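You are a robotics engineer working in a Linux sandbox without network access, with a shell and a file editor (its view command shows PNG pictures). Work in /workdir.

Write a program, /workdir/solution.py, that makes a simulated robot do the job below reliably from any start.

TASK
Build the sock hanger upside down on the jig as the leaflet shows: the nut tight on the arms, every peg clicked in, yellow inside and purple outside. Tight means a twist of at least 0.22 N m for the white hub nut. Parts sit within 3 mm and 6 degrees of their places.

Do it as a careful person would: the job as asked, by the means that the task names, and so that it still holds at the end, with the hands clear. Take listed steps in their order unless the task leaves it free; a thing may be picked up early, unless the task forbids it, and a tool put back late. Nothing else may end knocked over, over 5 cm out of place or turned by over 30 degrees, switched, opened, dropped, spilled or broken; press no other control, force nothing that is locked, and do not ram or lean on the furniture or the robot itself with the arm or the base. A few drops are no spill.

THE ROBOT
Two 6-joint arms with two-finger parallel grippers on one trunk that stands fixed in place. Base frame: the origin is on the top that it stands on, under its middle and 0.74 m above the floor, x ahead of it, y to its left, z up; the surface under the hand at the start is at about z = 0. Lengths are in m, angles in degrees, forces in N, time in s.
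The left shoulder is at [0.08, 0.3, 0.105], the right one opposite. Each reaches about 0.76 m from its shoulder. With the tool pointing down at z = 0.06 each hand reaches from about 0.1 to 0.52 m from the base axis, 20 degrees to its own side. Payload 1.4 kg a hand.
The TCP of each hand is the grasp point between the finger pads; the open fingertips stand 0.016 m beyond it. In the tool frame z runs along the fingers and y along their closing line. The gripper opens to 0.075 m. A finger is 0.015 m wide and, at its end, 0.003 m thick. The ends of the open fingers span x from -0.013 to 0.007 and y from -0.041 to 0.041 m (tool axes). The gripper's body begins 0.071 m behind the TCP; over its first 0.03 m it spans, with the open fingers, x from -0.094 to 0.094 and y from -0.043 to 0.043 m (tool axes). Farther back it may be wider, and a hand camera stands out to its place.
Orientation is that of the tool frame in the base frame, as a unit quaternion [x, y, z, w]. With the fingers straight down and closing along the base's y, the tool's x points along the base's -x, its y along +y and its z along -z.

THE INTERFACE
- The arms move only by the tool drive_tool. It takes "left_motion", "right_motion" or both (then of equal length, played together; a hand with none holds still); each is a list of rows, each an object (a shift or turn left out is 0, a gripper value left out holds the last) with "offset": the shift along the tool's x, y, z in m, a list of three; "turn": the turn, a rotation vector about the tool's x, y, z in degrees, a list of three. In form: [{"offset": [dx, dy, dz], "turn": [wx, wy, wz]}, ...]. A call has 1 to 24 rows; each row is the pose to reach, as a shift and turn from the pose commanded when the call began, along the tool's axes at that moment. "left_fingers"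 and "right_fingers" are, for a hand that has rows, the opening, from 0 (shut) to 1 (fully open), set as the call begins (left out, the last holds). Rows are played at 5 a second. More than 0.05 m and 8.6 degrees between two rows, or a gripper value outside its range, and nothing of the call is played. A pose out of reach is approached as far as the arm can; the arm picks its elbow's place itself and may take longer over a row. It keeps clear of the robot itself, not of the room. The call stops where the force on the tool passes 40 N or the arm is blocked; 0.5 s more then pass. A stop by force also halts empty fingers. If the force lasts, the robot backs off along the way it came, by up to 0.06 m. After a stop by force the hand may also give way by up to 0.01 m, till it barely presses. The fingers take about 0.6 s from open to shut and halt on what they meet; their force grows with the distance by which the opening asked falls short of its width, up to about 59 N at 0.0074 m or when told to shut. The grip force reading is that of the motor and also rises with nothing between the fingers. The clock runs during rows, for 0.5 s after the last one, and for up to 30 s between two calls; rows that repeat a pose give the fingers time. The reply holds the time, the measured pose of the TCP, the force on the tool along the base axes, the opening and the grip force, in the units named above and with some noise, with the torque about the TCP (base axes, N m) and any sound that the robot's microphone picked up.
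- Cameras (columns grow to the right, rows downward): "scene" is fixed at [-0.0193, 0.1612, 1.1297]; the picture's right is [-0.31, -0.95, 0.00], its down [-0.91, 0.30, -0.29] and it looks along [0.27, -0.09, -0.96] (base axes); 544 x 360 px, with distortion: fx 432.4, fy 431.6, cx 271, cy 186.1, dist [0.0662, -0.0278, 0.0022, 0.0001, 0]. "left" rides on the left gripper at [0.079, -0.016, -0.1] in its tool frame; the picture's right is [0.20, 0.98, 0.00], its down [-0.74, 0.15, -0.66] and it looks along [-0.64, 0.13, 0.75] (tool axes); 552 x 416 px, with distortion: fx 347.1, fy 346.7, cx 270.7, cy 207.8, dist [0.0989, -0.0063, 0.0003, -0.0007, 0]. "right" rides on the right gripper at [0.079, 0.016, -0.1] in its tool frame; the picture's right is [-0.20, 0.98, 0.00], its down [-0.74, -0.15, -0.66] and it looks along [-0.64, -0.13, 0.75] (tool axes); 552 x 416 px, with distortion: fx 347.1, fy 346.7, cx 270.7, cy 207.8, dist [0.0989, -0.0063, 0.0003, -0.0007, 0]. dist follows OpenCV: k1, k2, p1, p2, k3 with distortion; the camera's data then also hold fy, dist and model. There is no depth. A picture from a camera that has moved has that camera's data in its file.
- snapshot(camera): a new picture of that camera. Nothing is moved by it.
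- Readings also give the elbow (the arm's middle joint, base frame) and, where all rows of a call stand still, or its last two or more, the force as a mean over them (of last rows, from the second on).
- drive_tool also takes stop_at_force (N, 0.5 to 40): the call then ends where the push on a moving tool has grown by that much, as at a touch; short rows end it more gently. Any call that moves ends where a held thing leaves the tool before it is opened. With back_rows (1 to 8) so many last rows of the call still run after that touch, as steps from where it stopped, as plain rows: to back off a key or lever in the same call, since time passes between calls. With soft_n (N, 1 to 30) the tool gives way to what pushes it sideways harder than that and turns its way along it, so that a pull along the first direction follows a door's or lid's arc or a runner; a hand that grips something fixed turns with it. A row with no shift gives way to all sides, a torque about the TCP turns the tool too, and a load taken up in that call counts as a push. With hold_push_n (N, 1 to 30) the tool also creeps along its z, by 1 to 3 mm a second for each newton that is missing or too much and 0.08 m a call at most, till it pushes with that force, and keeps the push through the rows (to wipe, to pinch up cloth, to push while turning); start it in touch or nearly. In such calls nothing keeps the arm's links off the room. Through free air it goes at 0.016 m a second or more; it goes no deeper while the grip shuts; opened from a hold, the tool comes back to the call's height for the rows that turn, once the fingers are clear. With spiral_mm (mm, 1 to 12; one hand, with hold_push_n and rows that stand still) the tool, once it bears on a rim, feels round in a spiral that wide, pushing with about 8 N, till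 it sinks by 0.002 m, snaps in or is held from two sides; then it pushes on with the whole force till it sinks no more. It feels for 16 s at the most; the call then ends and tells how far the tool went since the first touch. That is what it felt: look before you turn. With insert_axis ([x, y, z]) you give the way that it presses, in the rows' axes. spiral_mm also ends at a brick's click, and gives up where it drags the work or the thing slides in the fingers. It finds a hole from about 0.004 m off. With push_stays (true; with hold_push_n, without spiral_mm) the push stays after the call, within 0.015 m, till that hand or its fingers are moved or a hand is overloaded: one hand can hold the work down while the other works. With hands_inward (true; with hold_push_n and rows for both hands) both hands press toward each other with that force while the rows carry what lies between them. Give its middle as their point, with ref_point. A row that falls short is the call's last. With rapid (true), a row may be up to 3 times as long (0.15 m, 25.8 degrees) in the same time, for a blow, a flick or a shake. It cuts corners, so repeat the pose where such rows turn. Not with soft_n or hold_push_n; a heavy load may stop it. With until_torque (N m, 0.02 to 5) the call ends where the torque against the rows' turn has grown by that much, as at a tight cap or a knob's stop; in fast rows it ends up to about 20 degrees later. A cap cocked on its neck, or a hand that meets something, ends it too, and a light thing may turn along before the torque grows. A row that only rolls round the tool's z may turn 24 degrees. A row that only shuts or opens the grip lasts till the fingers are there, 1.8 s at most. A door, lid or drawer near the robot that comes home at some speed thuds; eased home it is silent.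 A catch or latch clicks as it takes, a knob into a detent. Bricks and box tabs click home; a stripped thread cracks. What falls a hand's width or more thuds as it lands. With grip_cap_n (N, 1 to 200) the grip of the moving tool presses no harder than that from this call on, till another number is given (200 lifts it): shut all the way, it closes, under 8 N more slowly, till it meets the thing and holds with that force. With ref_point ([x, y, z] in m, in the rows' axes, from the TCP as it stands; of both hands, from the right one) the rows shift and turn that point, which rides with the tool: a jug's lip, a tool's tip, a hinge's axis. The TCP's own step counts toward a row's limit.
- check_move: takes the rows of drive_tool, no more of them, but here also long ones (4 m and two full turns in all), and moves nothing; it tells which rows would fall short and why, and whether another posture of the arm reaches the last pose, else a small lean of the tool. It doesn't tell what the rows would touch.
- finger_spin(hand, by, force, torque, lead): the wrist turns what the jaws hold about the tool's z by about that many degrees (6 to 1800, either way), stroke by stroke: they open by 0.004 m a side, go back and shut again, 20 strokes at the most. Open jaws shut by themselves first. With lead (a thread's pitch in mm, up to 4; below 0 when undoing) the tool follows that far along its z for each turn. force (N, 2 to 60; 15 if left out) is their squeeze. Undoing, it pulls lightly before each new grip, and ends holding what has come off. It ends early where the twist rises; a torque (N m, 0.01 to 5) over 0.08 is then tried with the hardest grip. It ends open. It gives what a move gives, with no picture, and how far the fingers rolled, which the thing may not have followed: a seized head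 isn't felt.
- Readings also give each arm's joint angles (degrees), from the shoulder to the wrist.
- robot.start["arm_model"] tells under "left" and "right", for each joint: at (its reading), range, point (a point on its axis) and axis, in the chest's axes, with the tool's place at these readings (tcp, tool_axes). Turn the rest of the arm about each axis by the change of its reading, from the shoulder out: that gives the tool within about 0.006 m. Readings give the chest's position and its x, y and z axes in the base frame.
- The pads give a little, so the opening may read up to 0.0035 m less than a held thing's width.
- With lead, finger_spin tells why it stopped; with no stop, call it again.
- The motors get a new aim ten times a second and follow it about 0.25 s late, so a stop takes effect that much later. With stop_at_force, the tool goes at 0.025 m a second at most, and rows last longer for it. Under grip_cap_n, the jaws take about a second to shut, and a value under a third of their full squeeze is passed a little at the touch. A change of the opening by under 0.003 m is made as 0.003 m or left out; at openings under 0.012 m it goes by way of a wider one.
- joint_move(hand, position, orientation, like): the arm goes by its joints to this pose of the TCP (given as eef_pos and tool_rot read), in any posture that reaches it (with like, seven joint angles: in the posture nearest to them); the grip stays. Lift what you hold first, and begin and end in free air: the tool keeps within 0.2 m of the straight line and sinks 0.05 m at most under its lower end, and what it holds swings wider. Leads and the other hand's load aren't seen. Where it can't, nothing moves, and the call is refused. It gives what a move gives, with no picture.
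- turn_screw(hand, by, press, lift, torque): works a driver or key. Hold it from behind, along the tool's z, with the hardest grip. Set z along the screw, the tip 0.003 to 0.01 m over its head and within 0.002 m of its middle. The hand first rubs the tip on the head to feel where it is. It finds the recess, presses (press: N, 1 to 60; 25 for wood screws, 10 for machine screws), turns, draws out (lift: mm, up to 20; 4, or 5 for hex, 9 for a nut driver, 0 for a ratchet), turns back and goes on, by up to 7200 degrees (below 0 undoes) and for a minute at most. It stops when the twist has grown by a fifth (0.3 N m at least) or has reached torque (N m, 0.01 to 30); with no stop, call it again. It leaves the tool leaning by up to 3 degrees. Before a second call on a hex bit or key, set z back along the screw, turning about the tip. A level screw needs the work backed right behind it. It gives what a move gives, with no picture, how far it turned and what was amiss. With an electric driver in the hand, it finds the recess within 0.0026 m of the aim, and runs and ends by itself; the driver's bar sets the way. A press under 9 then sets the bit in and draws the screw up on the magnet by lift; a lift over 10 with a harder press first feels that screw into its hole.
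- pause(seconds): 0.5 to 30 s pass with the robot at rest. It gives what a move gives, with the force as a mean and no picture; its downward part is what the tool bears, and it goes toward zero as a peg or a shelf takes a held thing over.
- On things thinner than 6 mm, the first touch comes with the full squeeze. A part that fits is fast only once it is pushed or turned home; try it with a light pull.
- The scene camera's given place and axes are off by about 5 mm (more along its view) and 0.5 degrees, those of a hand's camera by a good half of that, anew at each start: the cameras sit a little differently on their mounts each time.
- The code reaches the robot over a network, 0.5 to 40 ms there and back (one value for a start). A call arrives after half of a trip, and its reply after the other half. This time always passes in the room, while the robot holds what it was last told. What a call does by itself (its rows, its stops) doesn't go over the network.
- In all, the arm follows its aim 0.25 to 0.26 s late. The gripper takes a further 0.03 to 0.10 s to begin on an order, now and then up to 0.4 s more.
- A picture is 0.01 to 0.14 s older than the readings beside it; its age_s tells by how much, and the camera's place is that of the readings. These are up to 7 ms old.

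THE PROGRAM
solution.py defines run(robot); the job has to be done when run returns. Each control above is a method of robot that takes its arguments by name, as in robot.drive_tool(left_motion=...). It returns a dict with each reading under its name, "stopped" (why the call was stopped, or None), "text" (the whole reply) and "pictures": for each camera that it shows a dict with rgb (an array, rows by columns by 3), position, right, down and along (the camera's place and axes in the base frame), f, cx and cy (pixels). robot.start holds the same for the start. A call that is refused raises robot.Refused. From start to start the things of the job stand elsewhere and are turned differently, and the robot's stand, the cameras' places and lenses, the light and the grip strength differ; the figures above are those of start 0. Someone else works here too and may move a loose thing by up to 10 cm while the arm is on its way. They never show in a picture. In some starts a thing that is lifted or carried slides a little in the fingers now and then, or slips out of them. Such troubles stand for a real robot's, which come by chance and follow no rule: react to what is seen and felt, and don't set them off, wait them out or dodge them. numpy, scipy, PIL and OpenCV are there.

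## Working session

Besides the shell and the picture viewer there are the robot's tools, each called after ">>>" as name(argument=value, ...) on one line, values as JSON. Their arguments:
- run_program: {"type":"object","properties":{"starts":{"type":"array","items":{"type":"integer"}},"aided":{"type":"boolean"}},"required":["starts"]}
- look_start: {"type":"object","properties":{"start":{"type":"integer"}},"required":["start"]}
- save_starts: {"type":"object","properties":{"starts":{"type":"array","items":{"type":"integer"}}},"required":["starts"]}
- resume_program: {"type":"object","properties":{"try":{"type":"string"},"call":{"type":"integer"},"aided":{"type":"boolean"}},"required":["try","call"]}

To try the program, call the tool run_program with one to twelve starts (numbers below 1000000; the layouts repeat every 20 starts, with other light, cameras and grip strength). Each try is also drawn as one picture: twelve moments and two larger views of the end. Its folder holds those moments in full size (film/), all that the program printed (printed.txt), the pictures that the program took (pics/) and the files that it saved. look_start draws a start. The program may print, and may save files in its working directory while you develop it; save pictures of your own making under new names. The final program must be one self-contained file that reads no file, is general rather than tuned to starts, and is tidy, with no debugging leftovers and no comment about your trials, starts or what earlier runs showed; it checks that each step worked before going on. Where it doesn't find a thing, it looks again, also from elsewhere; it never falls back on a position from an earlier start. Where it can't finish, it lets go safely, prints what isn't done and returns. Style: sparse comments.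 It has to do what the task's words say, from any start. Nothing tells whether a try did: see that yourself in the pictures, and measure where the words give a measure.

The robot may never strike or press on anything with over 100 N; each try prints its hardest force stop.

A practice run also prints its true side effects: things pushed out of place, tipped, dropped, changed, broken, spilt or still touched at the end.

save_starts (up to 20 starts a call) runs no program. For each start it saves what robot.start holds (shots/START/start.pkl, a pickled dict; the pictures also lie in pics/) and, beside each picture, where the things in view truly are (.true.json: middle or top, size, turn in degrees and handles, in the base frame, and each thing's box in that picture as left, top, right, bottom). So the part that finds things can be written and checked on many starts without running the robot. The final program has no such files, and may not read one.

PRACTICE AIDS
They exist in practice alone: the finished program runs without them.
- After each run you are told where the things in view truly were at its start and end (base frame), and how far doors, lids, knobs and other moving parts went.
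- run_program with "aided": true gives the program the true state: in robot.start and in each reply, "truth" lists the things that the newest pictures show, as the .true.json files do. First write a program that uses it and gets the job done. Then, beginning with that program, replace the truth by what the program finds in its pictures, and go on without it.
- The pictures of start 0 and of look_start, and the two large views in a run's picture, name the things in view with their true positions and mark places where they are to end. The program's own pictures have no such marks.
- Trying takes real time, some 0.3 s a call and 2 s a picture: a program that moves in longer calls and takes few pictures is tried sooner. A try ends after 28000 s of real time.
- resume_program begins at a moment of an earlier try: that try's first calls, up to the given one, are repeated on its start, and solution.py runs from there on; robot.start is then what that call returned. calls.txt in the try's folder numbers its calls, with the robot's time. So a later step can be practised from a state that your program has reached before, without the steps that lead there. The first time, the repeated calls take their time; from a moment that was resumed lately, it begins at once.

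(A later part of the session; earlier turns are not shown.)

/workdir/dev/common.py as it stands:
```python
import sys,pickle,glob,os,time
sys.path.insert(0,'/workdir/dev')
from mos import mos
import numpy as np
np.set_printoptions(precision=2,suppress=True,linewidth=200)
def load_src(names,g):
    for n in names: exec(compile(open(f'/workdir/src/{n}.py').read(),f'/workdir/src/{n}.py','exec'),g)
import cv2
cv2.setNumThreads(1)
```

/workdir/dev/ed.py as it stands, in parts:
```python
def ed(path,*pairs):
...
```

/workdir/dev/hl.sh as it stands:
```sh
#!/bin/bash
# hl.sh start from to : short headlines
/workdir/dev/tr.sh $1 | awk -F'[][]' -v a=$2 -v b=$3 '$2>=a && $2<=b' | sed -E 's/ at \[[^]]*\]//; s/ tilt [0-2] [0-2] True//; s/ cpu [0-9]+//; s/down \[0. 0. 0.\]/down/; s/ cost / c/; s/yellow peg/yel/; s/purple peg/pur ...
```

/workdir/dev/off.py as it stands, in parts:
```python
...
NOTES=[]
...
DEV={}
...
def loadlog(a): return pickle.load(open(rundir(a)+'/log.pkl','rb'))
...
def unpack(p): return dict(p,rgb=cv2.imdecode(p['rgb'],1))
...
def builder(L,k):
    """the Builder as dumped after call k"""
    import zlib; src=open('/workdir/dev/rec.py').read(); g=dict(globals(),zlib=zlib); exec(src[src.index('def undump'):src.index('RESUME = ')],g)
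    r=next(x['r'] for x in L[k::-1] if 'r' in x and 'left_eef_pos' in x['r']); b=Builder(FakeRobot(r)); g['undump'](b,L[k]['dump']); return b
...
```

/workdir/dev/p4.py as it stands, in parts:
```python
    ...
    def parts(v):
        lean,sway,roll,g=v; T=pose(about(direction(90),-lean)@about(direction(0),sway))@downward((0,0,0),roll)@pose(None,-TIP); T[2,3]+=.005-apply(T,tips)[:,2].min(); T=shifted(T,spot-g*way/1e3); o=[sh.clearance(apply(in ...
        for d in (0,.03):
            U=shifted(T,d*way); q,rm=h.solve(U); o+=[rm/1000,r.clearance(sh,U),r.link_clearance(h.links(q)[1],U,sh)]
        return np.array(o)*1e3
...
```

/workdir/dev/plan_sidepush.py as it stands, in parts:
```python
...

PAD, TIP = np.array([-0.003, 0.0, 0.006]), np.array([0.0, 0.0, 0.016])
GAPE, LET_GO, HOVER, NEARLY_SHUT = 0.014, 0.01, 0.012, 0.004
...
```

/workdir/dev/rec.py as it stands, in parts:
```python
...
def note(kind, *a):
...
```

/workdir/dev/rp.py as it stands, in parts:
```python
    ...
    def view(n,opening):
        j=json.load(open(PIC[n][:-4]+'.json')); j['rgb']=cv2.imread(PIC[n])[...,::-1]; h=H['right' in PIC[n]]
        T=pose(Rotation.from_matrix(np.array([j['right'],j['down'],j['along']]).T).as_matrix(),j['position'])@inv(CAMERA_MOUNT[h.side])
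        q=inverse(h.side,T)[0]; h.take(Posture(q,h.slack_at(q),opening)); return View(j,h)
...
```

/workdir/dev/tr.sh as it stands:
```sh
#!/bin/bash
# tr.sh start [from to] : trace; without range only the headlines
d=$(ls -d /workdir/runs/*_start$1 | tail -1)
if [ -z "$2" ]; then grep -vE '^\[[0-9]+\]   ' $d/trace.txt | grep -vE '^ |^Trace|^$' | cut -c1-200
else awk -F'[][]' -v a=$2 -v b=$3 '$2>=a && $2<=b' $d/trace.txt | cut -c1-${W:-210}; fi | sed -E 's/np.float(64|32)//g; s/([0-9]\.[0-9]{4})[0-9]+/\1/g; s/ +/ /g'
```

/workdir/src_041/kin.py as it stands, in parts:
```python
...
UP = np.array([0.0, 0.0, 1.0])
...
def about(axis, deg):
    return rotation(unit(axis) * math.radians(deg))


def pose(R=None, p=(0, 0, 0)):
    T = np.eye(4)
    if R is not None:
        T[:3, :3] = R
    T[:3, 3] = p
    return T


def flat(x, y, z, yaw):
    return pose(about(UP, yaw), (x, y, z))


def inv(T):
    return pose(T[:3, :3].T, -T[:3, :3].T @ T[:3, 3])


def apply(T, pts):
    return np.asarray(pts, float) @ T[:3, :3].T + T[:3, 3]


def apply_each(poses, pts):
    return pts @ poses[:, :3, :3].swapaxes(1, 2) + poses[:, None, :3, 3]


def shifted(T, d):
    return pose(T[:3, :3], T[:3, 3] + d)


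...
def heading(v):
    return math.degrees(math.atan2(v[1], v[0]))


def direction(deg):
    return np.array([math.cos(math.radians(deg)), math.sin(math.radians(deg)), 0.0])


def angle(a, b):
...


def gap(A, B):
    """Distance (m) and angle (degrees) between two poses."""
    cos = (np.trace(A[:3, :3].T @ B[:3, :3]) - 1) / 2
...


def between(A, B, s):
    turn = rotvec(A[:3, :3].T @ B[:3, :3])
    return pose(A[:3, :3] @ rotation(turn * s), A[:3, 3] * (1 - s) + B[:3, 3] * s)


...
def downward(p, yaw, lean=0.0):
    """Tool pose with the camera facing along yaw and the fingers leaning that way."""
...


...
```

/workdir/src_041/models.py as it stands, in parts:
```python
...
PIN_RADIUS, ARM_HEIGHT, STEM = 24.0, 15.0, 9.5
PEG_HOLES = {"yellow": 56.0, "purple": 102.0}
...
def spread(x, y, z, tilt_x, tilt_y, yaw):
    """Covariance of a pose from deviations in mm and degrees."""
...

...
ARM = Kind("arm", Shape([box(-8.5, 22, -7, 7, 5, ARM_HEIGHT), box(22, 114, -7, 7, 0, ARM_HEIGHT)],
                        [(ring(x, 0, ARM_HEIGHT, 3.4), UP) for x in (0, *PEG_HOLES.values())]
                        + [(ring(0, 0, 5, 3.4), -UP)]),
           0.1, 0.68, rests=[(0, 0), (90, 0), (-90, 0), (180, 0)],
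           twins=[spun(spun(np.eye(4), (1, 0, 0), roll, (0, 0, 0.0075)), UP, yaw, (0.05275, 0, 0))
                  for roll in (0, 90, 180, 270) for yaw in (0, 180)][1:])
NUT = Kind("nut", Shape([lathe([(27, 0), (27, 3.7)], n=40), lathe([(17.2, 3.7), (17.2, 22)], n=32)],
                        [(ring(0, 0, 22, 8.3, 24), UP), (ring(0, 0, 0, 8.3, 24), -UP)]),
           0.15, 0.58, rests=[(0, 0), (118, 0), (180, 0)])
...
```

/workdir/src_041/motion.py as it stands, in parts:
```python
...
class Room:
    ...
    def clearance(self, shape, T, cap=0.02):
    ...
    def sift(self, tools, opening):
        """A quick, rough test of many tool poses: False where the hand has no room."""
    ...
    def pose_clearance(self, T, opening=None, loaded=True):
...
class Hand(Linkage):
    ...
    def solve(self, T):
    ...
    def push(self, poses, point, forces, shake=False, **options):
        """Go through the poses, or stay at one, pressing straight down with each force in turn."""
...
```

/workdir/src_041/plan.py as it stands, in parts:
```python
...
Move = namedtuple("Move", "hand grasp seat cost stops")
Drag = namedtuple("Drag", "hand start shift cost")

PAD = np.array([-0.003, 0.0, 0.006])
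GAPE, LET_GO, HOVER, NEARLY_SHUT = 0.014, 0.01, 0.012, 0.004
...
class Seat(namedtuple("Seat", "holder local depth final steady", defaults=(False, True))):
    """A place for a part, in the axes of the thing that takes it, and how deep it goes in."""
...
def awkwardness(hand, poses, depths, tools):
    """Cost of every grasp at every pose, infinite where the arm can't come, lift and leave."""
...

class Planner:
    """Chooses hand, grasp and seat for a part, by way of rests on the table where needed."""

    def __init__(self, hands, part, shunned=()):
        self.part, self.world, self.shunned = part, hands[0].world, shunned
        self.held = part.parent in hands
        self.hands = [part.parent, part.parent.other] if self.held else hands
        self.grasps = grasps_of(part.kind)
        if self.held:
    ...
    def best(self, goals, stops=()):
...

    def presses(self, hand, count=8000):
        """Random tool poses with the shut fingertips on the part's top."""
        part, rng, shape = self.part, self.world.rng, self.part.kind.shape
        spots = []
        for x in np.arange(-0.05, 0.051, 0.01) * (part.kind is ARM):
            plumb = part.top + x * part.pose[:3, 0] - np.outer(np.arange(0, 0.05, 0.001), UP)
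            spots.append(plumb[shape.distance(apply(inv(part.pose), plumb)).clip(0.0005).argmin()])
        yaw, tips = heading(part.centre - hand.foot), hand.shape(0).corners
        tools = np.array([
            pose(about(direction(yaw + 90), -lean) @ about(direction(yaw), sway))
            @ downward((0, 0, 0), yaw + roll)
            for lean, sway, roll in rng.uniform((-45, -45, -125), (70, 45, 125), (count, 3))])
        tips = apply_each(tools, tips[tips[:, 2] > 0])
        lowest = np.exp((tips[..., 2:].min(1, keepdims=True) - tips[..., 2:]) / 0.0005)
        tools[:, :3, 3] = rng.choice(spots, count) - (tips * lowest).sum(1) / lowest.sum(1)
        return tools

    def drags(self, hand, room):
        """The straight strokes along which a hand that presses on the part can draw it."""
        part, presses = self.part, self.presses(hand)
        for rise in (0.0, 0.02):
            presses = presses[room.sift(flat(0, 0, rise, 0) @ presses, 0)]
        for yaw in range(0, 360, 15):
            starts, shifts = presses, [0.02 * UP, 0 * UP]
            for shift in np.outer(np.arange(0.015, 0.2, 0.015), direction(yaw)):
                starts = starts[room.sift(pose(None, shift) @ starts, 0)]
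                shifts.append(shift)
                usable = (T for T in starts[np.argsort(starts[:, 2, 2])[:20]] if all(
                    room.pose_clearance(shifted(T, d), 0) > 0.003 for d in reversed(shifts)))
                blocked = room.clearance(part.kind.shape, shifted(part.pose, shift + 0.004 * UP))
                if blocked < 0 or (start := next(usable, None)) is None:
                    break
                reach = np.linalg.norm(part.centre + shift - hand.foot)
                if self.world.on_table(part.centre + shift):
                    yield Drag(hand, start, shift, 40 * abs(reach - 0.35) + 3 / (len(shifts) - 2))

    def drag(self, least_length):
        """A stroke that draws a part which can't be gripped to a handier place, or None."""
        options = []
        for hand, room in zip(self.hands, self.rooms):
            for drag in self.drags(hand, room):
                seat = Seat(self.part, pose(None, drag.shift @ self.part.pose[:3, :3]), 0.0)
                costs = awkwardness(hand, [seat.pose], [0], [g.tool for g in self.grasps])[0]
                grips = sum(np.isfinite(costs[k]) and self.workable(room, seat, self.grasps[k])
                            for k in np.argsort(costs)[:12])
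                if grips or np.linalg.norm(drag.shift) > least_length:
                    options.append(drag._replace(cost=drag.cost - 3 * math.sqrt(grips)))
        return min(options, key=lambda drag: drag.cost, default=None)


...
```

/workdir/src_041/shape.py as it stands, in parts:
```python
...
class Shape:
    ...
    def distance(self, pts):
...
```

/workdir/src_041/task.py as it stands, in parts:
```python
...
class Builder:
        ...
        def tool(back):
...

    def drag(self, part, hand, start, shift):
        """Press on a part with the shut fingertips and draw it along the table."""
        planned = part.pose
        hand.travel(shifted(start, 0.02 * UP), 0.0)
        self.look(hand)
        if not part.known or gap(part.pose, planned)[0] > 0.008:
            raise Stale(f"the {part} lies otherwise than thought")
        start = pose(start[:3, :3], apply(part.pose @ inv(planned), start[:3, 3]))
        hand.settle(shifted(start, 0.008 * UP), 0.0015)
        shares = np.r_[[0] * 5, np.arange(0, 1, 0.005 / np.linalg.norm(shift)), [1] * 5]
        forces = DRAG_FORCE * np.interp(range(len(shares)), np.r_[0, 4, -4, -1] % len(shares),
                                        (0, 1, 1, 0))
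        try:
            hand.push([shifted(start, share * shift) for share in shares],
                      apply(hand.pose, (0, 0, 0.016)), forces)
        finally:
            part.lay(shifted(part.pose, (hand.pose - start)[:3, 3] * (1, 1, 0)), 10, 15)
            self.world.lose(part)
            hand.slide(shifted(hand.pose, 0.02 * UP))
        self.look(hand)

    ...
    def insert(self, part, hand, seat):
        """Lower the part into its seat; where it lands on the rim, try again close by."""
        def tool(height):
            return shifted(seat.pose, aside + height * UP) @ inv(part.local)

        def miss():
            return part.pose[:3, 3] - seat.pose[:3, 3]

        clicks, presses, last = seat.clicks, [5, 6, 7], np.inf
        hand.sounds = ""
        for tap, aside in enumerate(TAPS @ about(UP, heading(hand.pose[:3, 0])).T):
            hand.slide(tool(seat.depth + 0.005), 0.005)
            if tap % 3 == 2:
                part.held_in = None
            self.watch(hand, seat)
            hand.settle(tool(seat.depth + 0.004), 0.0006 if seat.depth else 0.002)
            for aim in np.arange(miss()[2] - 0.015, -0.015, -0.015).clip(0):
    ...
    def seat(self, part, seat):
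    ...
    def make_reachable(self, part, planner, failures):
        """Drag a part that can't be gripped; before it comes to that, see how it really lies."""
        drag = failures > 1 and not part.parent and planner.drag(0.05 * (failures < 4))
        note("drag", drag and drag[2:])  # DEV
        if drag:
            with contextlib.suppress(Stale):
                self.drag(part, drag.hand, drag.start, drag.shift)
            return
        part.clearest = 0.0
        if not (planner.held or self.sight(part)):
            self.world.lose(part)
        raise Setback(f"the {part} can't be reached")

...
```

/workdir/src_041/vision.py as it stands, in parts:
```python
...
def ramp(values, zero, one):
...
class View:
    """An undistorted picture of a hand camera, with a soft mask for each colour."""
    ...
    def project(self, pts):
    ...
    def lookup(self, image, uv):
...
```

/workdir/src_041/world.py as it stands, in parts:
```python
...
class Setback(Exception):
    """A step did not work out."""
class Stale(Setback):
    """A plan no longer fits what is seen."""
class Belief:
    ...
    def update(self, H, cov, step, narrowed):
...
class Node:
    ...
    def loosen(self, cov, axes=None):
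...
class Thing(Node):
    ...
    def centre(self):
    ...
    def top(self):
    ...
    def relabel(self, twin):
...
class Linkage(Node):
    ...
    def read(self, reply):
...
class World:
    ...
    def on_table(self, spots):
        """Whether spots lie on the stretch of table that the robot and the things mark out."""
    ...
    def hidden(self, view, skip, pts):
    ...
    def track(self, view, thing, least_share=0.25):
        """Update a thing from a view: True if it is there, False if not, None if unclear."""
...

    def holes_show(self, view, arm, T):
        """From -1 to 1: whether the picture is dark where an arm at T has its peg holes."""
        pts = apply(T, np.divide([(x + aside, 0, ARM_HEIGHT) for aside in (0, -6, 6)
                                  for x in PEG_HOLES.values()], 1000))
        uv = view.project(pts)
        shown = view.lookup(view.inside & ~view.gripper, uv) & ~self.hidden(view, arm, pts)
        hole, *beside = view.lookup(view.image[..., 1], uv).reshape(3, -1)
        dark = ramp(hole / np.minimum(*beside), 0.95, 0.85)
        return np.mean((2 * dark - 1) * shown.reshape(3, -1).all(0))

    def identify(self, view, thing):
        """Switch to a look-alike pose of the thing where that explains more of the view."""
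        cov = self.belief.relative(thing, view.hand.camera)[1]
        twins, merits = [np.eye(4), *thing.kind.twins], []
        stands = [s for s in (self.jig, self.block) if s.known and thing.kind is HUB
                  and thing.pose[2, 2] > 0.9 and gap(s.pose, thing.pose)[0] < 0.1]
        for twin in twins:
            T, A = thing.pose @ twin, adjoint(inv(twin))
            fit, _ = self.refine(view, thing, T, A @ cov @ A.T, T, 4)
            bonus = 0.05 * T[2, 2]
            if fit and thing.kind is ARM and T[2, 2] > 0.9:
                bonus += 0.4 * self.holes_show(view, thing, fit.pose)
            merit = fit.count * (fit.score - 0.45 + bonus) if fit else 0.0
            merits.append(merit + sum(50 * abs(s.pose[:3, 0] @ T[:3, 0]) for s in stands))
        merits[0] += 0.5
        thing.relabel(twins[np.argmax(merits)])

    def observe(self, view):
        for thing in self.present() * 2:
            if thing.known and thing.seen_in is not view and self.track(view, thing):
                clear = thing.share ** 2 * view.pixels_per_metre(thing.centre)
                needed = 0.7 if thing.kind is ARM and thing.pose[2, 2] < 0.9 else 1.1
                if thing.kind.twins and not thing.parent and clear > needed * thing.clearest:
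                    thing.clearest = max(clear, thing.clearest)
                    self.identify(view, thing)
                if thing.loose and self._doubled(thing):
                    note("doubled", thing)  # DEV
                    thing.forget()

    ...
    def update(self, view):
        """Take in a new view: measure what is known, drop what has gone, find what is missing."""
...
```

```bash
cd /workdir/dev; grep -n "np.array(gap\|map(gap" ../src/*.py; grep -n "class Stale" -B4 -A3 ../src/*.py; cat ed.py; grep -n "RESUME" -A8 rec.py | head -50; cat mk.sh; cat id5.py | head -40
```

```text
../src/motion.py:243:            if (np.array(list(map(gap, poses, poses[1:]))) < (0.035, 7.5)).all():
../src/task.py:34:            if not part.known or (np.array(gap(part.pose, planned)) > (0.008, 6)).any():
../src/task.py:184:        if (np.array(gap(part.local, grip)) > (0.004, 4)).any():
../src/world.py:477:        moved = (np.array(gap(best.pose, stay.pose)) > (0.001, 1.5)).any()
../src/world.py-21-class Setback(Exception):
../src/world.py-22-    """A step did not work out."""
../src/world.py-23-
../src/world.py-24-
../src/world.py:25:class Stale(Setback):
../src/world.py-26-    """A plan no longer fits what is seen."""
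../src/world.py-27-
../src/world.py-28-
def ed(path,*pairs):
    path='/workdir/src/'+path+'.py' if '/' not in path else path
    s=open(path).read()
    for a,b in zip(pairs[::2],pairs[1::2]):
        if isinstance(a,tuple):
            assert s.count(a[0])==1,(s.count(a[0]),a[0]); i=s.index(a[0]); j=s.index(a[1],i+1) if a[1] else len(s); s=s[:i]+b+s[j:]
        else:
            assert s.count(a)==1,(s.count(a),a); s=s.replace(a,b)
    open(path,'w').write(s)
53:RESUME = None
54-CAP = 4000
55-DROPS = None
56:if RESUME:
57:    Lookout.survey = lambda s: undump(DEV['builder'], __import__('base64').b64decode(RESUME[min(RESUME, key=lambda c: abs(c - LOG[0]['r']['clock']))])); Lookout.calibrate = lambda s: None
58-class Rec:
59-    def __init__(s, robot):
60:        s.robot = robot; s.start = robot.pause(seconds=.5) if RESUME else robot.start; s.Refused = robot.Refused
61-        DEV['rng'] = np.random.default_rng(int(abs(sum(s.start['left_eef_pos']) * 1e4)))
62-        LOG.append(dict(call='start', r=s.pack(s.start)))
63-    def pack(s, r):
64-        r = dict(r); r['pictures'] = {k: dict(p, rgb=cv2.imencode('.png', p['rgb'])[1]) for k, p in (r.get('pictures') or {}).items()}
65-        return r
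66-    def __getattr__(s, name):
67-        def f(**kw):
68-            side = DEV.get('drop')
#!/bin/bash
# mk.sh [extra files]: dev build
cd /workdir; cat src/{kin,shape,models,vision,world,motion,plan,look}.py "$@" dev/rec.py > solution.py; python3 -B -c "import solution"
from off import *
import collections
D=pickle.load(open('/tmp/armviews.pkl','rb')); C=collections.Counter(); last=None; S=[]
for a,k,i,tilt,yaw,mt,my,dist in D:
    if a!=last: L=loadlog(a); last=a
    w,h,v=restore(L,k); arm=w.arms[i]
    if tilt==0: arm.relabel(ARM.twins[k%7])
    arm.loosen(spread(1,1,.5,.3,.3,.5)); w.identify(v,arm)
    t=round(angle(arm.pose[:3,2],UP)/90)*90; rev=abs(wrap(heading(arm.pose[:3,0])-yaw))>90
    C[tilt,t,rev]+=1
    if tilt==90: S.append(f"{a[4:]}:{k}:{yaw:.0f}{'+' if arm.pose[2,1]>0 else '-'}{'R' if rev else ''}")
    elif t!=tilt or rev: print(a,k,tilt,t,rev)
print(C); print(' '.join(S))
```

```bash
cd /workdir/dev; diff -rq ../src ../src_041; ls /tmp/armviews.pkl; (timeout 280 python3 id5.py | cut -c1-400 | tail -8); cat > e9.py <<'E'
from ed import ed
ed('kin','def between(A, B, s):','''def differ(A, B, distance, degrees):
    return bool((np.array(gap(A, B)) > (distance, degrees)).any())


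def between(A, B, s):''')
ed('motion','if (np.array(list(map(gap, poses, poses[1:]))) < (0.035, 7.5)).all():','if not any(differ(A, B, 0.035, 7.5) for A, B in zip(poses, poses[1:])):')
ed('task','(np.array(gap(part.pose, planned)) > (0.008, 6)).any()','differ(part.pose, planned, 0.008, 6)',
 '(np.array(gap(part.local, grip)) > (0.004, 4)).any()','differ(part.local, grip, 0.004, 4)',
 '''        def tool(height):
''','''        def tool(height):
            if differ(part.local, grip, 0.015, 15):
                raise Stale(f"the {part} has slid in the fingers")
''',
 'clicks, presses, last = seat.clicks, [5, 6, 7], np.inf','grip, clicks, presses, last = part.local, seat.clicks, [5, 6, 7], np.inf')
ed('world','''        moved = (np.array(gap(best.pose, stay.pose)) > (0.001, 1.5)).any()
''','''        moved = differ(best.pose, stay.pose, 0.001, 1.5)
''',
('    def holes_show(','    def identify('),'''    def holes_show(self, view, arm, T):
        """From -1 to 1: whether the picture has dark spots spaced like the holes of an arm at T."""
        along = np.add.outer(np.add.outer((0, -6, 6), (0, *PEG_HOLES.values())), np.arange(-9, 10))
        pts = apply(T, np.divide([(x, 0, ARM_HEIGHT) for x in along.flat], 1000))
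        uv = view.project(pts)
        shown = view.lookup(view.inside & ~view.gripper, uv) & ~self.hidden(view, arm, pts)
        hole, *beside = view.lookup(view.image[..., 1], uv).reshape(along.shape)
        dark = ramp(hole / np.minimum(*beside), 0.95, 0.85)
        return ((0.25, 0.5, 0.25) @ ((2 * dark - 1) * shown.reshape(along.shape).all(0))).max()

    def check_ends(self, view, arm):
        """Swap an arm's ends where the spacing of its holes shows it to lie the other way round."""
        swap = ARM.twins[0]
        if self.holes_show(view, arm, arm.pose @ swap) > self.holes_show(view, arm, arm.pose) + 0.4:
            note("swapped", arm)  # DEV
            arm.relabel(swap)
            arm.loosen(spread(5, 1, 0, 0, 0, 1))
            self.track(view, arm)

''',
'''                    self.identify(view, thing)
                if thing.loose''','''                    self.identify(view, thing)
                if thing.kind is ARM and thing.loose and thing.pose[2, 2] > 0.9:
                    self.check_ends(view, thing)
                if thing.loose''')
ed('plan',('    def presses(','        tips = apply_each('),'''    def presses(self, hand, count=100000):
        """Random tool poses within reach, with the shut fingertips on the part's top."""
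        part, rng, shape = self.part, self.world.rng, self.part.kind.shape
        spots = []
        for x in np.linspace(-0.053, 0.053, 11) * (part.kind is ARM):
            plumb = part.top + x * part.pose[:3, 0] - np.outer(np.arange(0, 0.05, 0.001), UP)
            spots.append(plumb[shape.distance(apply(inv(part.pose), plumb)).clip(0.0005).argmin()])
        yaw, tips = heading(part.centre - hand.foot), hand.shape(0).corners
        tools = np.tile(np.eye(4), (count, 1, 1))
        angles = rng.uniform((-70, -45, -125), (45, 45, 125), (count, 3))
        tools[:, :3, :3] = Rotation.from_euler("YXZ", angles, degrees=True).as_matrix()
        tools = flat(0, 0, 0, yaw) @ tools @ downward((0, 0, 0), 0)
''',
'''lowest.sum(1)
        return tools
''','''lowest.sum(1)
        return tools[hand.solve(tools)[1] > 4][:3000]
''',
'''@ presses, 0)]
        for yaw''','''@ presses, 0)]
        presses = presses[[room.pose_clearance(T, 0) > 0.003 for T in presses]]
        for yaw''')
E
python3 e9.py; (timeout 280 python3 id5.py | cut -c1-400 | tail -8); sed -n 1,52p rec.py
```

```text
/tmp/armviews.pkl
Counter({(0, 0, False): 368, (90, 90, False): 60, (180, 180, False): 9, (90, 180, False): 6, (90, 180, True): 2, (90, 90, True): 2, (90, 0, False): 1})
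101:539:58- 101:543:58- 101:571:62- 101:576:62- 101:580:60- 101:583:60- 101:587:60- 101:590:60- 101:595:59- 101:600:59+ 101:605:59- 101:648:63- 101:652:63- 101:675:57- 101:679:57- 101:699:57- 101:704:57- 101:719:58- 101:724:58- 101:738:57- 101:742:57- 101:747:57- 101:750:57- 101:777:59- 101:782:59- 101:813:60- 101:817:60+ 101:826:62- 101:830:62- 101:847:62- 101:850:62- 111:270:-58+ 111:274:-58+ 11
Counter({(0, 0, False): 368, (90, 90, False): 60, (180, 180, False): 9, (90, 180, False): 6, (90, 180, True): 2, (90, 90, True): 2, (90, 0, False): 1})
101:539:58- 101:543:58- 101:571:62- 101:576:62- 101:580:60- 101:583:60- 101:587:60- 101:590:60- 101:595:59- 101:600:59+ 101:605:59- 101:648:63- 101:652:63- 101:675:57- 101:679:57- 101:699:57- 101:704:57- 101:719:58- 101:724:58- 101:738:57- 101:742:57- 101:747:57- 101:750:57- 101:777:59- 101:782:59- 101:813:60- 101:817:60+ 101:826:62- 101:830:62- 101:847:62- 101:850:62- 111:270:-58+ 111:274:-58+ 11


# ---- DEV recorder
import pickle, time, sys, traceback, zlib
np.set_printoptions(precision=2, suppress=True, linewidth=200)
LOG = []; TXT = []; DEV = {}
def say(*a):
    TXT.append(f"[{len(LOG)-1}] " + ' '.join(str(x) if not isinstance(x, float) else f'{x:.4g}' for x in a))
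def note(kind, *a):
    if kind == 'fit':
        v, t, fit, share, doubt, x = a
        DEV.setdefault('fits', []).append(f"{str(t)[:3]}{'*' if t is getattr(v.hand,'load',0) else ''} {fit.score*100:.0f} s{share*100:.0f} r{doubt:.0f} x{x:.0f}")
    elif kind == 'play':
        h, trouble = a; r = h.reply; s = h.side
        LOG[-1]['cmd'] = h.command; LOG[-1]['q'] = h.posture.joints
        extra = {k: v for k, v in r.items() if not k.startswith(('left_', 'right_', 'chest')) and 'joints allow' not in k and k not in ('clock', 'text', 'pictures', 'stopped', 'truth')}
        say('  ', s[0], r['clock'], 'tcp', h.pose[:3, 3] * 1e3, 'lag', (forward(s, h.command)[:3, 3] - r[s + '_eef_pos']) * 1e3, 'F', r.get(s + '_mean force', r[s + '_ft_force']), 'M', r[s + '_moment'], 'w', r[s + '_gripper_width'], r[s + '_grip_force'], trouble or '', extra or '')
    elif kind == 'look':
        v = a[0]; w = v.hand.world; b = inv(v.camera)
        LOG[-1]['state'] = dict(cam=v.camera, tool=v.hand.pose, opening=v.posture.opening, things={k: t.pose for k, t in enumerate(w.things) if t.known}, hands=[(h.errors.copy(), h.parent.local, h.camera.local) for h in sorted((v.hand, v.hand.other), key=lambda h: h.side)])
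        f = DEV.pop('fits', []); pg = [x for x in f if x[:4] in ('yel ', 'pur ')]; ok = [x for x in pg if int(x.split()[1]) > 60 and int(x.split('x')[-1]) < 20]
        say('  look', '|'.join(x for x in f if x not in ok)[-420:], f'+{len(ok)}pegs')
    elif kind == 'move':
        dump(); p, m = a
        if DROPS and m.hand.load and DEV.setdefault('drops', 0) < 4 and DEV['rng'].random() < DROPS[p.kind.name]: DEV['drops'] += 1; DEV['drop'] = m.hand.side
        say('PUT ' if m.hand.load else 'PICK', p, p.centre, m.hand.side, 'cost', float(m.cost), 'w', m.grasp.width, 'at', apply(m.grasp.tool, PAD) * 1e3, 'lean', round(angle((p.pose @ m.grasp.tool)[:3, 2], -UP)), round(angle((m.seat.pose @ m.grasp.tool)[:3, 2], -UP)), 'to', m.seat.pose[:3, 3], 'tilt', round(angle(p.pose[:3, 2], UP)), round(angle(m.seat.pose[:3, 2], UP)), m.seat.final, 'cpu', round(time.process_time()))
    elif kind == 'drag':
        dump(); say('DRAG', *a)
    elif kind == 'mark':
        dump(); say('MARK')
    elif kind == 'settle':
        TXT[-1] += f' settle {a[0]}'
    elif kind == 'setback':
        dump(); say('SETBACK', a[0], [f.name for f in traceback.extract_tb(a[0].__traceback__)][1:])
    elif kind == 'found':
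        say('  found', a[1], a[1].centre)
    else:
        say(kind, *a)
ATTRS = 'local errors posture command exact clearest share last_place'.split()
def dump():
    b = DEV['builder']; w = b.world; N = w.belief.nodes; ix = lambda n: None if n is None else N.index(n)
    LOG[-1]['dump'] = zlib.compress(pickle.dumps(dict(cov=w.belief.cov, former=w.former_places, tight=b.tight, seats={ix(p): (ix(p.seat.holder), *p.seat[1:]) for p in w.parts if p.seat}, traces={k: np.float16(v) for k, v in w.traces.items()}, nodes=[({a: tuple(getattr(n, a)) if a == 'posture' else getattr(n, a) for a in ATTRS if hasattr(n, a)}, ix(n.parent), ix(getattr(n, 'load', None))) for n in N])))
def undump(b, blob):
    D = pickle.loads(zlib.decompress(blob)); w = b.world; N = w.belief.nodes; w.former_places = D['former']; w.traces = {k: np.float64(v) for k, v in D['traces'].items()}
    for n, (A, p, l) in zip(N, D['nodes']):
        for a, v in A.items(): setattr(n, a, Posture(*v) if a == 'posture' else v)
        n.parent = None if p is None else N[p]
        if l is not None: n.load = N[l]
    for h in b.hands: h.take(h.posture)
    b.tight = D.get('tight')
    for k, s in D.get('seats', {}).items(): N[k].seat = Seat(N[s[0]], *s[1:])
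    w.belief.cov = D['cov']
```

```bash
cd /workdir/dev; cat > r8.py <<'E'
from off import *
import time,resource
L=loadlog('041:149')
for a,z in ((358,369),(380,394),(554,565)):
    b=builder(L,a); w=b.world
    for k in range(a+1,z):
        e=L[k]
        if 'left_eef_pos' in e['r']:
            for h in b.hands:
                if h.side+'_motion' in e['kw'] or e['kw'].get('hand')==h.side: h.read(e['r'])
        elif e.get('state'):
            s=e['kw']['camera']; h=b.hands[s=='right']; NOTES.clear(); w.update(View(unpack(e['r']['pictures'][s]),h))
            arm=min((x for x in w.arms if x.known),key=lambda x:np.linalg.norm(x.centre-h.pose[:3,3]))
            print(k,[n[0] if n[0]!='fit' else round(n[3].score,2) for n in NOTES if any(arm is x for x in n)],np.round(arm.centre*1000,1),round(heading(arm.pose[:3,0])),round(arm.pose[2,2]))
for run,ks in (('041:146',(337,344,383)),('041:149',(1049,1198))):
    L=loadlog(run)
    for k in ks:
        b=builder(L,k)
        for part in [a for a in b.world.arms if a.known and not a.seat]:
            t=time.time(); d=Planner(b.hands,part).drag(0.05)
            print(run,k,part.centre.round(3),d and (d.shift.round(3),round(d.cost,1),round(angle(d.start[:3,2],-UP)),apply(inv(part.pose),apply(d.start,(0,0,.016))).round(3)),round(time.time()-t),resource.getrusage(0).ru_maxrss//1000)
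E
timeout 570 python3 r8.py | sed 's/np.float64//g'; grep -l "RESUME" *.py *.sh
```

```text
364 [(0.77)] [ 304.4 -236.7    7.5] 123 1
368 [(0.57), (0.57)] [ 304.4 -236.7    7.5] 123 1
387 [(0.77)] [ 304.3 -236.8    7.5] -57 1
391 [(0.6), 'swapped', (0.88)] [ 307.3 -241.6    7.5] 123 1
393 [(0.86), (0.88)] [ 309.1 -241.9    7.4] 123 1
558 [(0.73), 'swapped', (0.96)] [538.3 495.9   7.5] -150 1
562 [(0.89)] [538.3 495.9   7.5] -150 1
564 [(0.81)] [538.4 495.9   7.4] -150 1
041:146 337 [0.68 0.3  0.01] (array([-0.14,  0.14,  0.  ]), (-0.4), 21, array([0.07, 0.  , 0.02])) 4 436
041:146 337 [0.83 0.23 0.01] None 1 436
041:146 344 [0.68 0.3  0.01] (array([-0.14,  0.14,  0.  ]), (-0.4), 21, array([0.07, 0.  , 0.02])) 3 436
041:146 344 [0.83 0.23 0.01] None 1 436
041:146 383 [0.83 0.23 0.01] (array([0.  , 0.06, 0.  ]), (17.4), 62, array([0.1 , 0.  , 0.02])) 1 436
041:149 1049 [0.79 0.35 0.01] (array([-0.14,  0.14,  0.  ]), (5.8), 44, array([-0.  , -0.01,  0.02])) 3 506
041:149 1049 [0.73 0.23 0.01] (array([-0.14,  0.14,  0.  ]), (3.4), 35, array([0.05, 0.01, 0.02])) 1 506
041:149 1198 [0.79 0.35 0.01] (array([-0.14,  0.14,  0.  ]), (5.8), 44, array([-0.  , -0.01,  0.02])) 3 506
off.py
rec.py
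res.py
```

```bash
cd /workdir; cat dev/res.py; sed -n 66,100p dev/rec.py; sed -n 380,388p runs/041_start146/calls.txt
```

```text
# res.py start call [start call ...]: put those dumps into the built solution.py for resume_program
from off import *
import base64
s=open('/workdir/solution.py').read(); D={}
for a,k in zip(sys.argv[1::2],map(int,sys.argv[2::2])):
    L=loadlog(a); D[next(x['r']['clock'] for x in L[k::-1] if 'clock' in x.get('r',{}))]=base64.b64encode(L[k]['dump']); print(rundir(a))
open('/workdir/solution.py','w').write(s.replace('RESUME = None','RESUME = '+repr(D)))
    def __getattr__(s, name):
        def f(**kw):
            side = DEV.get('drop')
            if side and side + '_motion' in kw:
                del DEV['drop']; rows = kw[side + '_motion']; n = DEV['rng'].integers(1, len(rows) + 1); still = [{}] * 2
                s.robot.drive_tool(**{side + '_motion': rows[:n]}); w = DEV['builder'].hands[side == 'right'].posture.opening
                s.robot.drive_tool(**{side + '_motion': still, side + '_fingers': min(1, (w + .012) / .075)})
                r = s.robot.drive_tool(**{side + '_motion': still * 2, side + '_fingers': 0.}); r['stopped'] = 'DROP'; LOG.append(dict(call=name, kw=kw, r=s.pack(r))); say('DROPPED', n, len(rows), r[side + '_eef_pos'], r[side + '_gripper_width']); return r
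            try: r = getattr(s.robot, name)(**kw)
            except s.Refused as e:
                LOG.append(dict(call=name, kw=kw, refused=str(e))); say('REFUSED', e); raise
            LOG.append(dict(call=name, kw=kw, r=s.pack(r)))
            if r.get('clock', 0) > LOG[0]['r']['clock'] + CAP or time.process_time() > 900: raise KeyboardInterrupt('dev cap')
            if len(LOG) % 20 == 0: open('trace.txt', 'w').write('\n'.join(TXT) + '\n')
            return r
        return f
_run = run
def run(robot):
    t0 = time.process_time()
    try: _run(Rec(robot))
    except BaseException as e: say(traceback.format_exc()); print('EXC', repr(e), [f.name for f in traceback.extract_tb(e.__traceback__)][-3:])
    print('cpu', round(time.process_time() - t0))
    pickle.dump(LOG, open('log.pkl', 'wb')); open('trace.txt', 'w').write('\n'.join(TXT) + '\n')
380 624.6 s snapshot
381 625.8 s drive_tool
382 627.6 s drive_tool
383 627.6 s snapshot
384 630.7 s drive_tool
385 635.7 s drive_tool
386 636.4 s joint_move
387 636.5 s snapshot
388 644.1 s drive_tool
```

```bash
cd /workdir; cat > dev/x_arms.py <<'E'

_fill = Builder.fill
def fill(self, parts, places):
    if parts[0].kind is NUT: raise Setback('dev: arms done')
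    _fill(self, parts, places)
Builder.fill = fill
E
bash dev/mk.sh src/task.py dev/x_arms.py && cd dev && python3 res.py 041:146 383
```

```text
/workdir/runs/041_start146
```

>>> resume_program(try="041_start146", call=383, aided=true)

```text
start 146: the program ran to its end; ended at 702 s after 35 calls; force stops 0; side effects: none; picture: runs/042_start146/film.png
truly, at the start (base frame, m): hanger hub middle [0.184, -0.183, 0.041], turned 32.0 degrees; hanger arm middle [0.276, 0.284, 0.008], turned 27.0 degrees; hanger arm middle [0.624, 0.404, 0.008], turned -35.0 degrees; hanger arm middle [0.328, 0.415, 0.008], turned 124.0 degrees; hanger arm middle [0.534, 0.553, 0.008], turned 26.0 degrees; hanger arm middle [0.678, 0.3, 0.008], turned -154.0 degrees; hanger arm middle [0.773, 0.269, 0.008], turned -128.0 degrees; white hub nut middle [0.213, -0.233, 0.011], turned -131.0 degrees; yellow hanger peg middle [0.203, 0.094, 0.037], turned -135.0 degrees; yellow hanger peg middle [0.202, 0.025, 0.037], turned -135.0 degrees; yellow hanger peg middle [0.132, 0.023, 0.037], turned -135.0 degrees; yellow hanger peg middle [0.131, -0.046, 0.037], turned -135.0 degrees; yellow hanger peg middle [0.235, -0.009, 0.037], turned -135.0 degrees; yellow hanger peg middle [0.2, -0.045, 0.037], turned -135.0 degrees; purple hanger peg middle [0.168, 0.059, 0.037], turned -135.0 degrees; purple hanger peg middle [0.097, -0.012, 0.037], turned -135.0 degrees
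truly, at the end (base frame, m): hanger hub middle [0.452, 0.184, 0.062], turned 45.0 degrees; hanger arm middle [0.398, 0.131, 0.078], turned -135.0 degrees; hanger arm middle [0.526, 0.165, 0.078], turned -15.0 degrees; hanger arm middle [0.433, 0.259, 0.078], turned 105.0 degrees; hanger arm middle [0.507, 0.239, 0.078], turned 45.0 degrees; hanger arm middle [0.378, 0.205, 0.078], turned 165.0 degrees; hanger arm middle [0.824, 0.229, 0.008], turned -130.0 degrees; white hub nut middle [0.213, -0.233, 0.011], turned -131.0 degrees; yellow hanger peg middle [0.203, 0.094, 0.037], turned -135.0 degrees; yellow hanger peg middle [0.202, 0.025, 0.037], turned -135.0 degrees; yellow hanger peg middle [0.132, 0.023, 0.037], turned -135.0 degrees; yellow hanger peg middle [0.131, -0.046, 0.037], turned -135.0 degrees; yellow hanger peg middle [0.235, -0.009, 0.037], turned -135.0 degrees; yellow hanger peg middle [0.2, -0.045, 0.037], turned -135.0 degrees; purple hanger peg middle [0.168, 0.059, 0.037], turned -135.0 degrees; purple hanger peg middle [0.097, -0.012, 0.037], turned -135.0 degrees
Stopped: the arm can't be reached.
Not done: 1 x nut not mounted, 1 x arm not mounted, 6 x yellow peg not mounted, 6 x purple peg not mounted, 1 x nut not tight.
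cpu 17
```

```bash
cd /workdir; bash dev/hl.sh 146 0 60 | cut -c1-150 | head -30; cd dev; cat > r9.py <<'E'
from off import *
L=loadlog('041:146'); b=builder(L,383); w=b.world
part=[a for a in w.arms if not a.seat][0]
P=Planner(b.hands,part); hand,room=P.hands[0],P.rooms[0]
for i in range(6):
    T=P.presses(hand); n=[len(T)]
    for rise in (0,.02): T=T[room.sift(flat(0,0,rise,0)@T,0)]; n.append(len(T))
    T=T[[room.pose_clearance(X,0)>.003 for X in T]]; n.append(len(T))
    print(n,[[round(room.pose_clearance(shifted(X,d),0)*1000) for d in ((0,0,.02),(-.015,0,0),(-.03,0,0),(-.06,0,0),(-.01,.01,0),(-.02,.02,0),(-.04,.04,0))] for X in T[:4]])
print([(yaw,[round(room.clearance(ARM.shape,shifted(part.pose,s*direction(yaw)+.004*UP))*1000) for s in (.015,.03,.06,.1)]) for yaw in range(90,200,15)])
E
python3 r9.py
```

```text
[0] DRAG False
[4] SETBACK the arm can't be reached ['install', 'make_reachable']
[4] DRAG False
[8] SETBACK the arm can't be reached ['install', 'make_reachable']
[8] DRAG None
[11] SETBACK the arm can't be reached ['install', 'make_reachable']
[11] DRAG None
[14] SETBACK the arm can't be reached ['install', 'make_reachable']
[14] DRAG None
[17] SETBACK the arm can't be reached ['install', 'make_reachable']
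[17] DRAG None
[20] SETBACK the arm can't be reached ['install', 'make_reachable']
[20] DRAG None
[24] SETBACK the arm can't be reached ['install', 'make_reachable']
[24] DRAG None
[28] SETBACK the arm can't be reached ['install', 'make_reachable']
[28] DRAG None
[32] SETBACK the arm can't be reached ['install', 'make_reachable']
[1112, 254, 190, 2] [[4, -7, -18, -30, 3, 3, -6], [6, -5, -12, -10, 1, -4, -10]]
[1088, 225, 164, 0] []
[1208, 247, 176, 2] [[7, -3, -14, -8, 3, -2, -14], [7, -4, -11, -12, 1, -4, -10]]
[1196, 227, 157, 0] []
[1170, 275, 197, 2] [[3, -7, -18, -9, 3, -2, -9], [3, -7, -12, -10, 2, -6, -10]]
[1107, 211, 146, 1] [[3, -7, -10, -10, 2, -5, -11]]
[(90, [4, 4, 4, 4]), (105, [4, 4, 4, 4]), (120, [4, 4, 4, 4]), (135, [4, 4, 4, 4]), (150, [4, 4, 4, 4]), (165, [4, 4, 4, 4]), (180, [4, 4, 4, 4]), (195, [4, 4, 1, 4])]
```

```bash
cd /workdir/dev; cat > e10.py <<'E'
from ed import ed
ed('plan','"hand start shift cost"','"hand start end cost"',
'PAD = np.array([-0.003, 0.0, 0.006])','PAD, TIP = np.array([-0.003, 0.0, 0.006]), np.array([0.0, 0.0, 0.016])',
'class Planner:','''def drawn(tools, shift, turn):
    """Tool poses after a shift of the fingertips and a turn about them."""
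    tools = pose(None, shift) @ tools @ pose(None, TIP)
    tools[..., :3, :3] = turn @ tools[..., :3, :3]
    return tools @ pose(None, -TIP)


class Planner:''',
('    def drags(','                costs = awkwardness(hand, [seat.pose]'),'''    def drags(self, hand, room):
        """Straight strokes along which a hand can draw the part; a flat hand may right itself."""
        part, presses = self.part, self.presses(hand)
        for rise in (0.0, 0.02):
            presses = presses[room.sift(flat(0, 0, rise, 0) @ presses, 0)]
        presses = presses[[room.pose_clearance(T, 0) > 0.003 for T in presses]]
        across = direction(heading(part.centre - hand.foot) + 90)
        for yaw, righting in itertools.product(range(0, 360, 15), (False, True)):
            starts, stages = presses, [(0.02 * UP, np.eye(3))]
            for length in np.arange(0.015, 0.2, 0.015):
                shift = length * direction(yaw)
                stages.append((shift, about(across, 220 * length * righting)))
                starts = starts[room.sift(drawn(starts, *stages[-1]), 0)]
                usable = (T for T in starts[np.argsort(starts[:, 2, 2])[:20]] if all(
                    room.pose_clearance(drawn(T, *stage), 0) > 0.003 for stage in stages[::-1]))
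                blocked = room.clearance(part.kind.shape, shifted(part.pose, shift + 0.004 * UP))
                if blocked < 0 or (start := next(usable, None)) is None:
                    break
                reach = np.linalg.norm(part.centre + shift - hand.foot)
                if self.world.on_table(part.centre + shift):
                    yield Drag(hand, start, drawn(start, *stages[-1]),
                               40 * abs(reach - 0.35) + 0.045 / length + righting)

    def drag(self, least_length):
        """A stroke that draws a part which can't be gripped to a handier place, or None."""
        options = []
        for hand, room in zip(self.hands, self.rooms):
            for drag in self.drags(hand, room):
                shift = apply(drag.end, TIP) - apply(drag.start, TIP)
                seat = Seat(self.part, pose(None, shift @ self.part.pose[:3, :3]), 0.0)
''','np.linalg.norm(drag.shift) > least_length','np.linalg.norm(shift) > least_length')
ed('task','def drag(self, part, hand, start, shift):','def drag(self, part, hand, start, end):',
'''        start = pose(start[:3, :3], apply(part.pose @ inv(planned), start[:3, 3]))
''','''        moved = apply(part.pose @ inv(planned), start[:3, 3]) - start[:3, 3]
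        start, end = shifted(start, moved), shifted(end, moved)
''','0.005 / np.linalg.norm(shift))','0.005 / gap(start, end)[0])',
'''            hand.push([shifted(start, share * shift) for share in shares],
                      apply(hand.pose, (0, 0, 0.016)), forces)''','''            hand.push([between(start, end, share) for share in shares],
                      apply(hand.pose, TIP), forces)''',
'drag.start, drag.shift)','drag.start, drag.end)',
'drag and drag[2:]','drag and ((drag.end - drag.start)[:3, 3], gap(drag.start, drag.end)[1], drag.cost)')
E
python3 e10.py; cat > r10.py <<'E'
from off import *
import time
for run,ks in (('041:146',(344,383,383,383,383,383,383)),('041:149',(1049,))):
    L=loadlog(run)
    for i,k in enumerate(ks):
        b=builder(L,k); b.world.rng=np.random.default_rng(i)
        for part in [a for a in b.world.arms if a.known and not a.seat]:
            t=time.time(); d=Planner(b.hands,part).drag(0.05)
            print(run,k,part.centre.round(3),d and ((d.end-d.start)[:3,3].round(3),round(d.cost,1),round(angle(d.start[:3,2],-UP)),round(angle(d.end[:3,2],-UP)),apply(inv(part.pose),apply(d.start,(0,0,.016))).round(3)),round(time.time()-t))
E
timeout 500 python3 r10.py | sed 's/np.float64//g'
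```

```text
041:146 344 [0.68 0.3  0.01] (array([-0.14,  0.14,  0.  ]), (-0.4), 21, 21, array([0.07, 0.  , 0.02])) 6
041:146 344 [0.83 0.23 0.01] None 1
041:146 383 [0.83 0.23 0.01] None 1
041:146 383 [0.83 0.23 0.01] (array([0.  , 0.06, 0.  ]), (17.4), 67, 67, array([ 0.08, -0.  ,  0.02])) 1
041:146 383 [0.83 0.23 0.01] None 1
041:146 383 [0.83 0.23 0.01] (array([-0.07,  0.07,  0.01]), (15.2), 64, 42, array([ 0.1 , -0.  ,  0.02])) 1
041:146 383 [0.83 0.23 0.01] (array([-0.02,  0.07,  0.  ]), (16.5), 67, 67, array([ 0.07, -0.  ,  0.02])) 1
041:146 383 [0.83 0.23 0.01] None 1
041:149 1049 [0.79 0.35 0.01] (array([-0.16,  0.1 ,  0.01]), (5.1), 50, 9, array([-0.  , -0.01,  0.02])) 6
041:149 1049 [0.73 0.23 0.01] (array([-0.14,  0.14,  0.  ]), (3.4), 35, 35, array([0.05, 0.01, 0.02])) 2
```

```bash
cd /workdir; bash dev/mk.sh src/task.py dev/x_arms.py && cd dev && python3 res.py 041:146 383
```

```text
/workdir/runs/041_start146
```

>>> resume_program(try="041_start146", call=383, aided=true)

```text
start 146: the program ran to its end; ended at 975 s after 188 calls; force stops 0; side effects: none; picture: runs/043_start146/film.png
truly, at the start (base frame, m): hanger hub middle [0.184, -0.183, 0.041], turned 32.0 degrees; hanger arm middle [0.276, 0.284, 0.008], turned 27.0 degrees; hanger arm middle [0.624, 0.404, 0.008], turned -35.0 degrees; hanger arm middle [0.328, 0.415, 0.008], turned 124.0 degrees; hanger arm middle [0.534, 0.553, 0.008], turned 26.0 degrees; hanger arm middle [0.678, 0.3, 0.008], turned -154.0 degrees; hanger arm middle [0.773, 0.269, 0.008], turned -128.0 degrees; white hub nut middle [0.213, -0.233, 0.011], turned -131.0 degrees; yellow hanger peg middle [0.203, 0.094, 0.037], turned -135.0 degrees; yellow hanger peg middle [0.202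, 0.025, 0.037], turned -135.0 degrees; yellow hanger peg middle [0.132, 0.023, 0.037], turned -135.0 degrees; yellow hanger peg middle [0.131, -0.046, 0.037], turned -135.0 degrees; yellow hanger peg middle [0.235, -0.009, 0.037], turned -135.0 degrees; yellow hanger peg middle [0.2, -0.045, 0.037], turned -135.0 degrees; purple hanger peg middle [0.168, 0.059, 0.037], turned -135.0 degrees; purple hanger peg middle [0.097, -0.012, 0.037], turned -135.0 degrees
truly, at the end (base frame, m): hanger hub middle [0.452, 0.184, 0.062], turned 45.0 degrees; hanger arm middle [0.398, 0.131, 0.078], turned -135.0 degrees; hanger arm middle [0.526, 0.165, 0.078], turned -15.0 degrees; hanger arm middle [0.433, 0.259, 0.078], turned 104.0 degrees; hanger arm middle [0.507, 0.238, 0.078], turned 45.0 degrees; hanger arm middle [0.378, 0.205, 0.078], turned 165.0 degrees; hanger arm middle [0.471, 0.111, 0.078], turned -75.0 degrees; white hub nut middle [0.213, -0.233, 0.011], turned -131.0 degrees; yellow hanger peg middle [0.203, 0.094, 0.037], turned -135.0 degrees; yellow hanger peg middle [0.202, 0.025, 0.037], turned -135.0 degrees; yellow hanger peg middle [0.132, 0.023, 0.037], turned -135.0 degrees; yellow hanger peg middle [0.131, -0.046, 0.037], turned -135.0 degrees; yellow hanger peg middle [0.235, -0.009, 0.037], turned -135.0 degrees; yellow hanger peg middle [0.2, -0.045, 0.037], turned -135.0 degrees; purple hanger peg middle [0.168, 0.059, 0.037], turned -135.0 degrees; purple hanger peg middle [0.097, -0.012, 0.037], turned -135.0 degrees
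Stopped: dev: arms done.
Not done: 1 x nut not mounted, 6 x yellow peg not mounted, 6 x purple peg not mounted, 1 x nut not tight.
cpu 38
```

```bash
cd /workdir; bash dev/hl.sh 146 0 400 | cut -c1-130 | grep -v "SETBACK the arm can't\|changed" | head -50
```

```text
[0] DRAG False
[4] DRAG False
[8] DRAG None
[11] DRAG (array([-0.06, 0.06, 0. ]), 19.7999, (15.6421))
[19] SETBACK out of reach ['install', 'make_reachable', 'drag', 'slide', 'trace', 'joints_for']
[19] search arm [0.23 0.27 0.01]
[23] search arm [0.76 0.29 0.01]
[26] DRAG (array([-0.18, 0.05, 0.01]), 42.8999, (8.8483))
[35] search arm [0.68 0.26 0.01]
[40] DRAG (array([-0.16, 0.1 , 0.01]), 42.8999, (5.1542))
[48] SETBACK out of reach ['install', 'make_reachable', 'drag', 'slide', 'trace', 'joints_for']
[48] search arm [0.58 0.37 0.01]
[52] search arm [0.23 0.27 0.01]
[55] search arm [0.65 0.37 0.01]
[58] DRAG (array([-0.14, 0.14, 0. ]), 0.0, (-1.2626))
[69] PICK arm [0.55 0.44 0.01] left c6.698 w 0.0145 lean 10 58 to [ 0.33 -0.31 0. ] tilt 90 33 False
[84] gripped arm 0.0139 0.0145 ((0.0025), 0.4090)
[86] PUT arm [0.55 0.44 0.02] left c4.564 w 0.0139 lean 10 57 to [ 0.35 -0.33 0. ] tilt 90 33 False
[100] search arm [ 0.29 -0.33 0.01]
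[107] PICK arm [ 0.3 -0.32 0.01] right c7.273 w 0.014 lean 0 0 to [ 0.33 -0.16 0. ] tilt 0 0 False
[120] gripped arm 0.0134 0.014 ((0.0005), 0.3010)
[122] PUT arm [ 0.3 -0.32 0.02] right c6.444 w 0.0134 lean 0 0 to [ 0.33 -0.16 -0. ] tilt 0 0 False
[132] PICK arm [ 0.35 -0.21 0.01] left c2.937 w 0.014 lean 30 30 to [0.46 0.16 0.07]
[150] gripped arm 0.0132 0.014 ((0.0010), 0.1463)
[152] PUT arm [ 0.35 -0.21 0.02] left c1.977 w 0.0132 lean 30 30 to [0.46 0.16 0.07]
[163] down [-0.24 -0.38 -0.87]
[166] seated arm [-0.37 0.18 -0.53] 0.1031
[170] seated arm [-0.5 -0. -0.28] 0.1623
[173] seated arm [-0.25 0.34 -0.37] 0.2358
[176] seated arm [ 0.02 0.16 -0.35] 0.1873
[179] seated arm [ 0.37 0.4 -0.12] 0.439
[182] seated arm [-0.69 -0.33 -0.31] 0.4669
[185] seated arm [ 0.83 -0.19 -0.28] 0.3084
```

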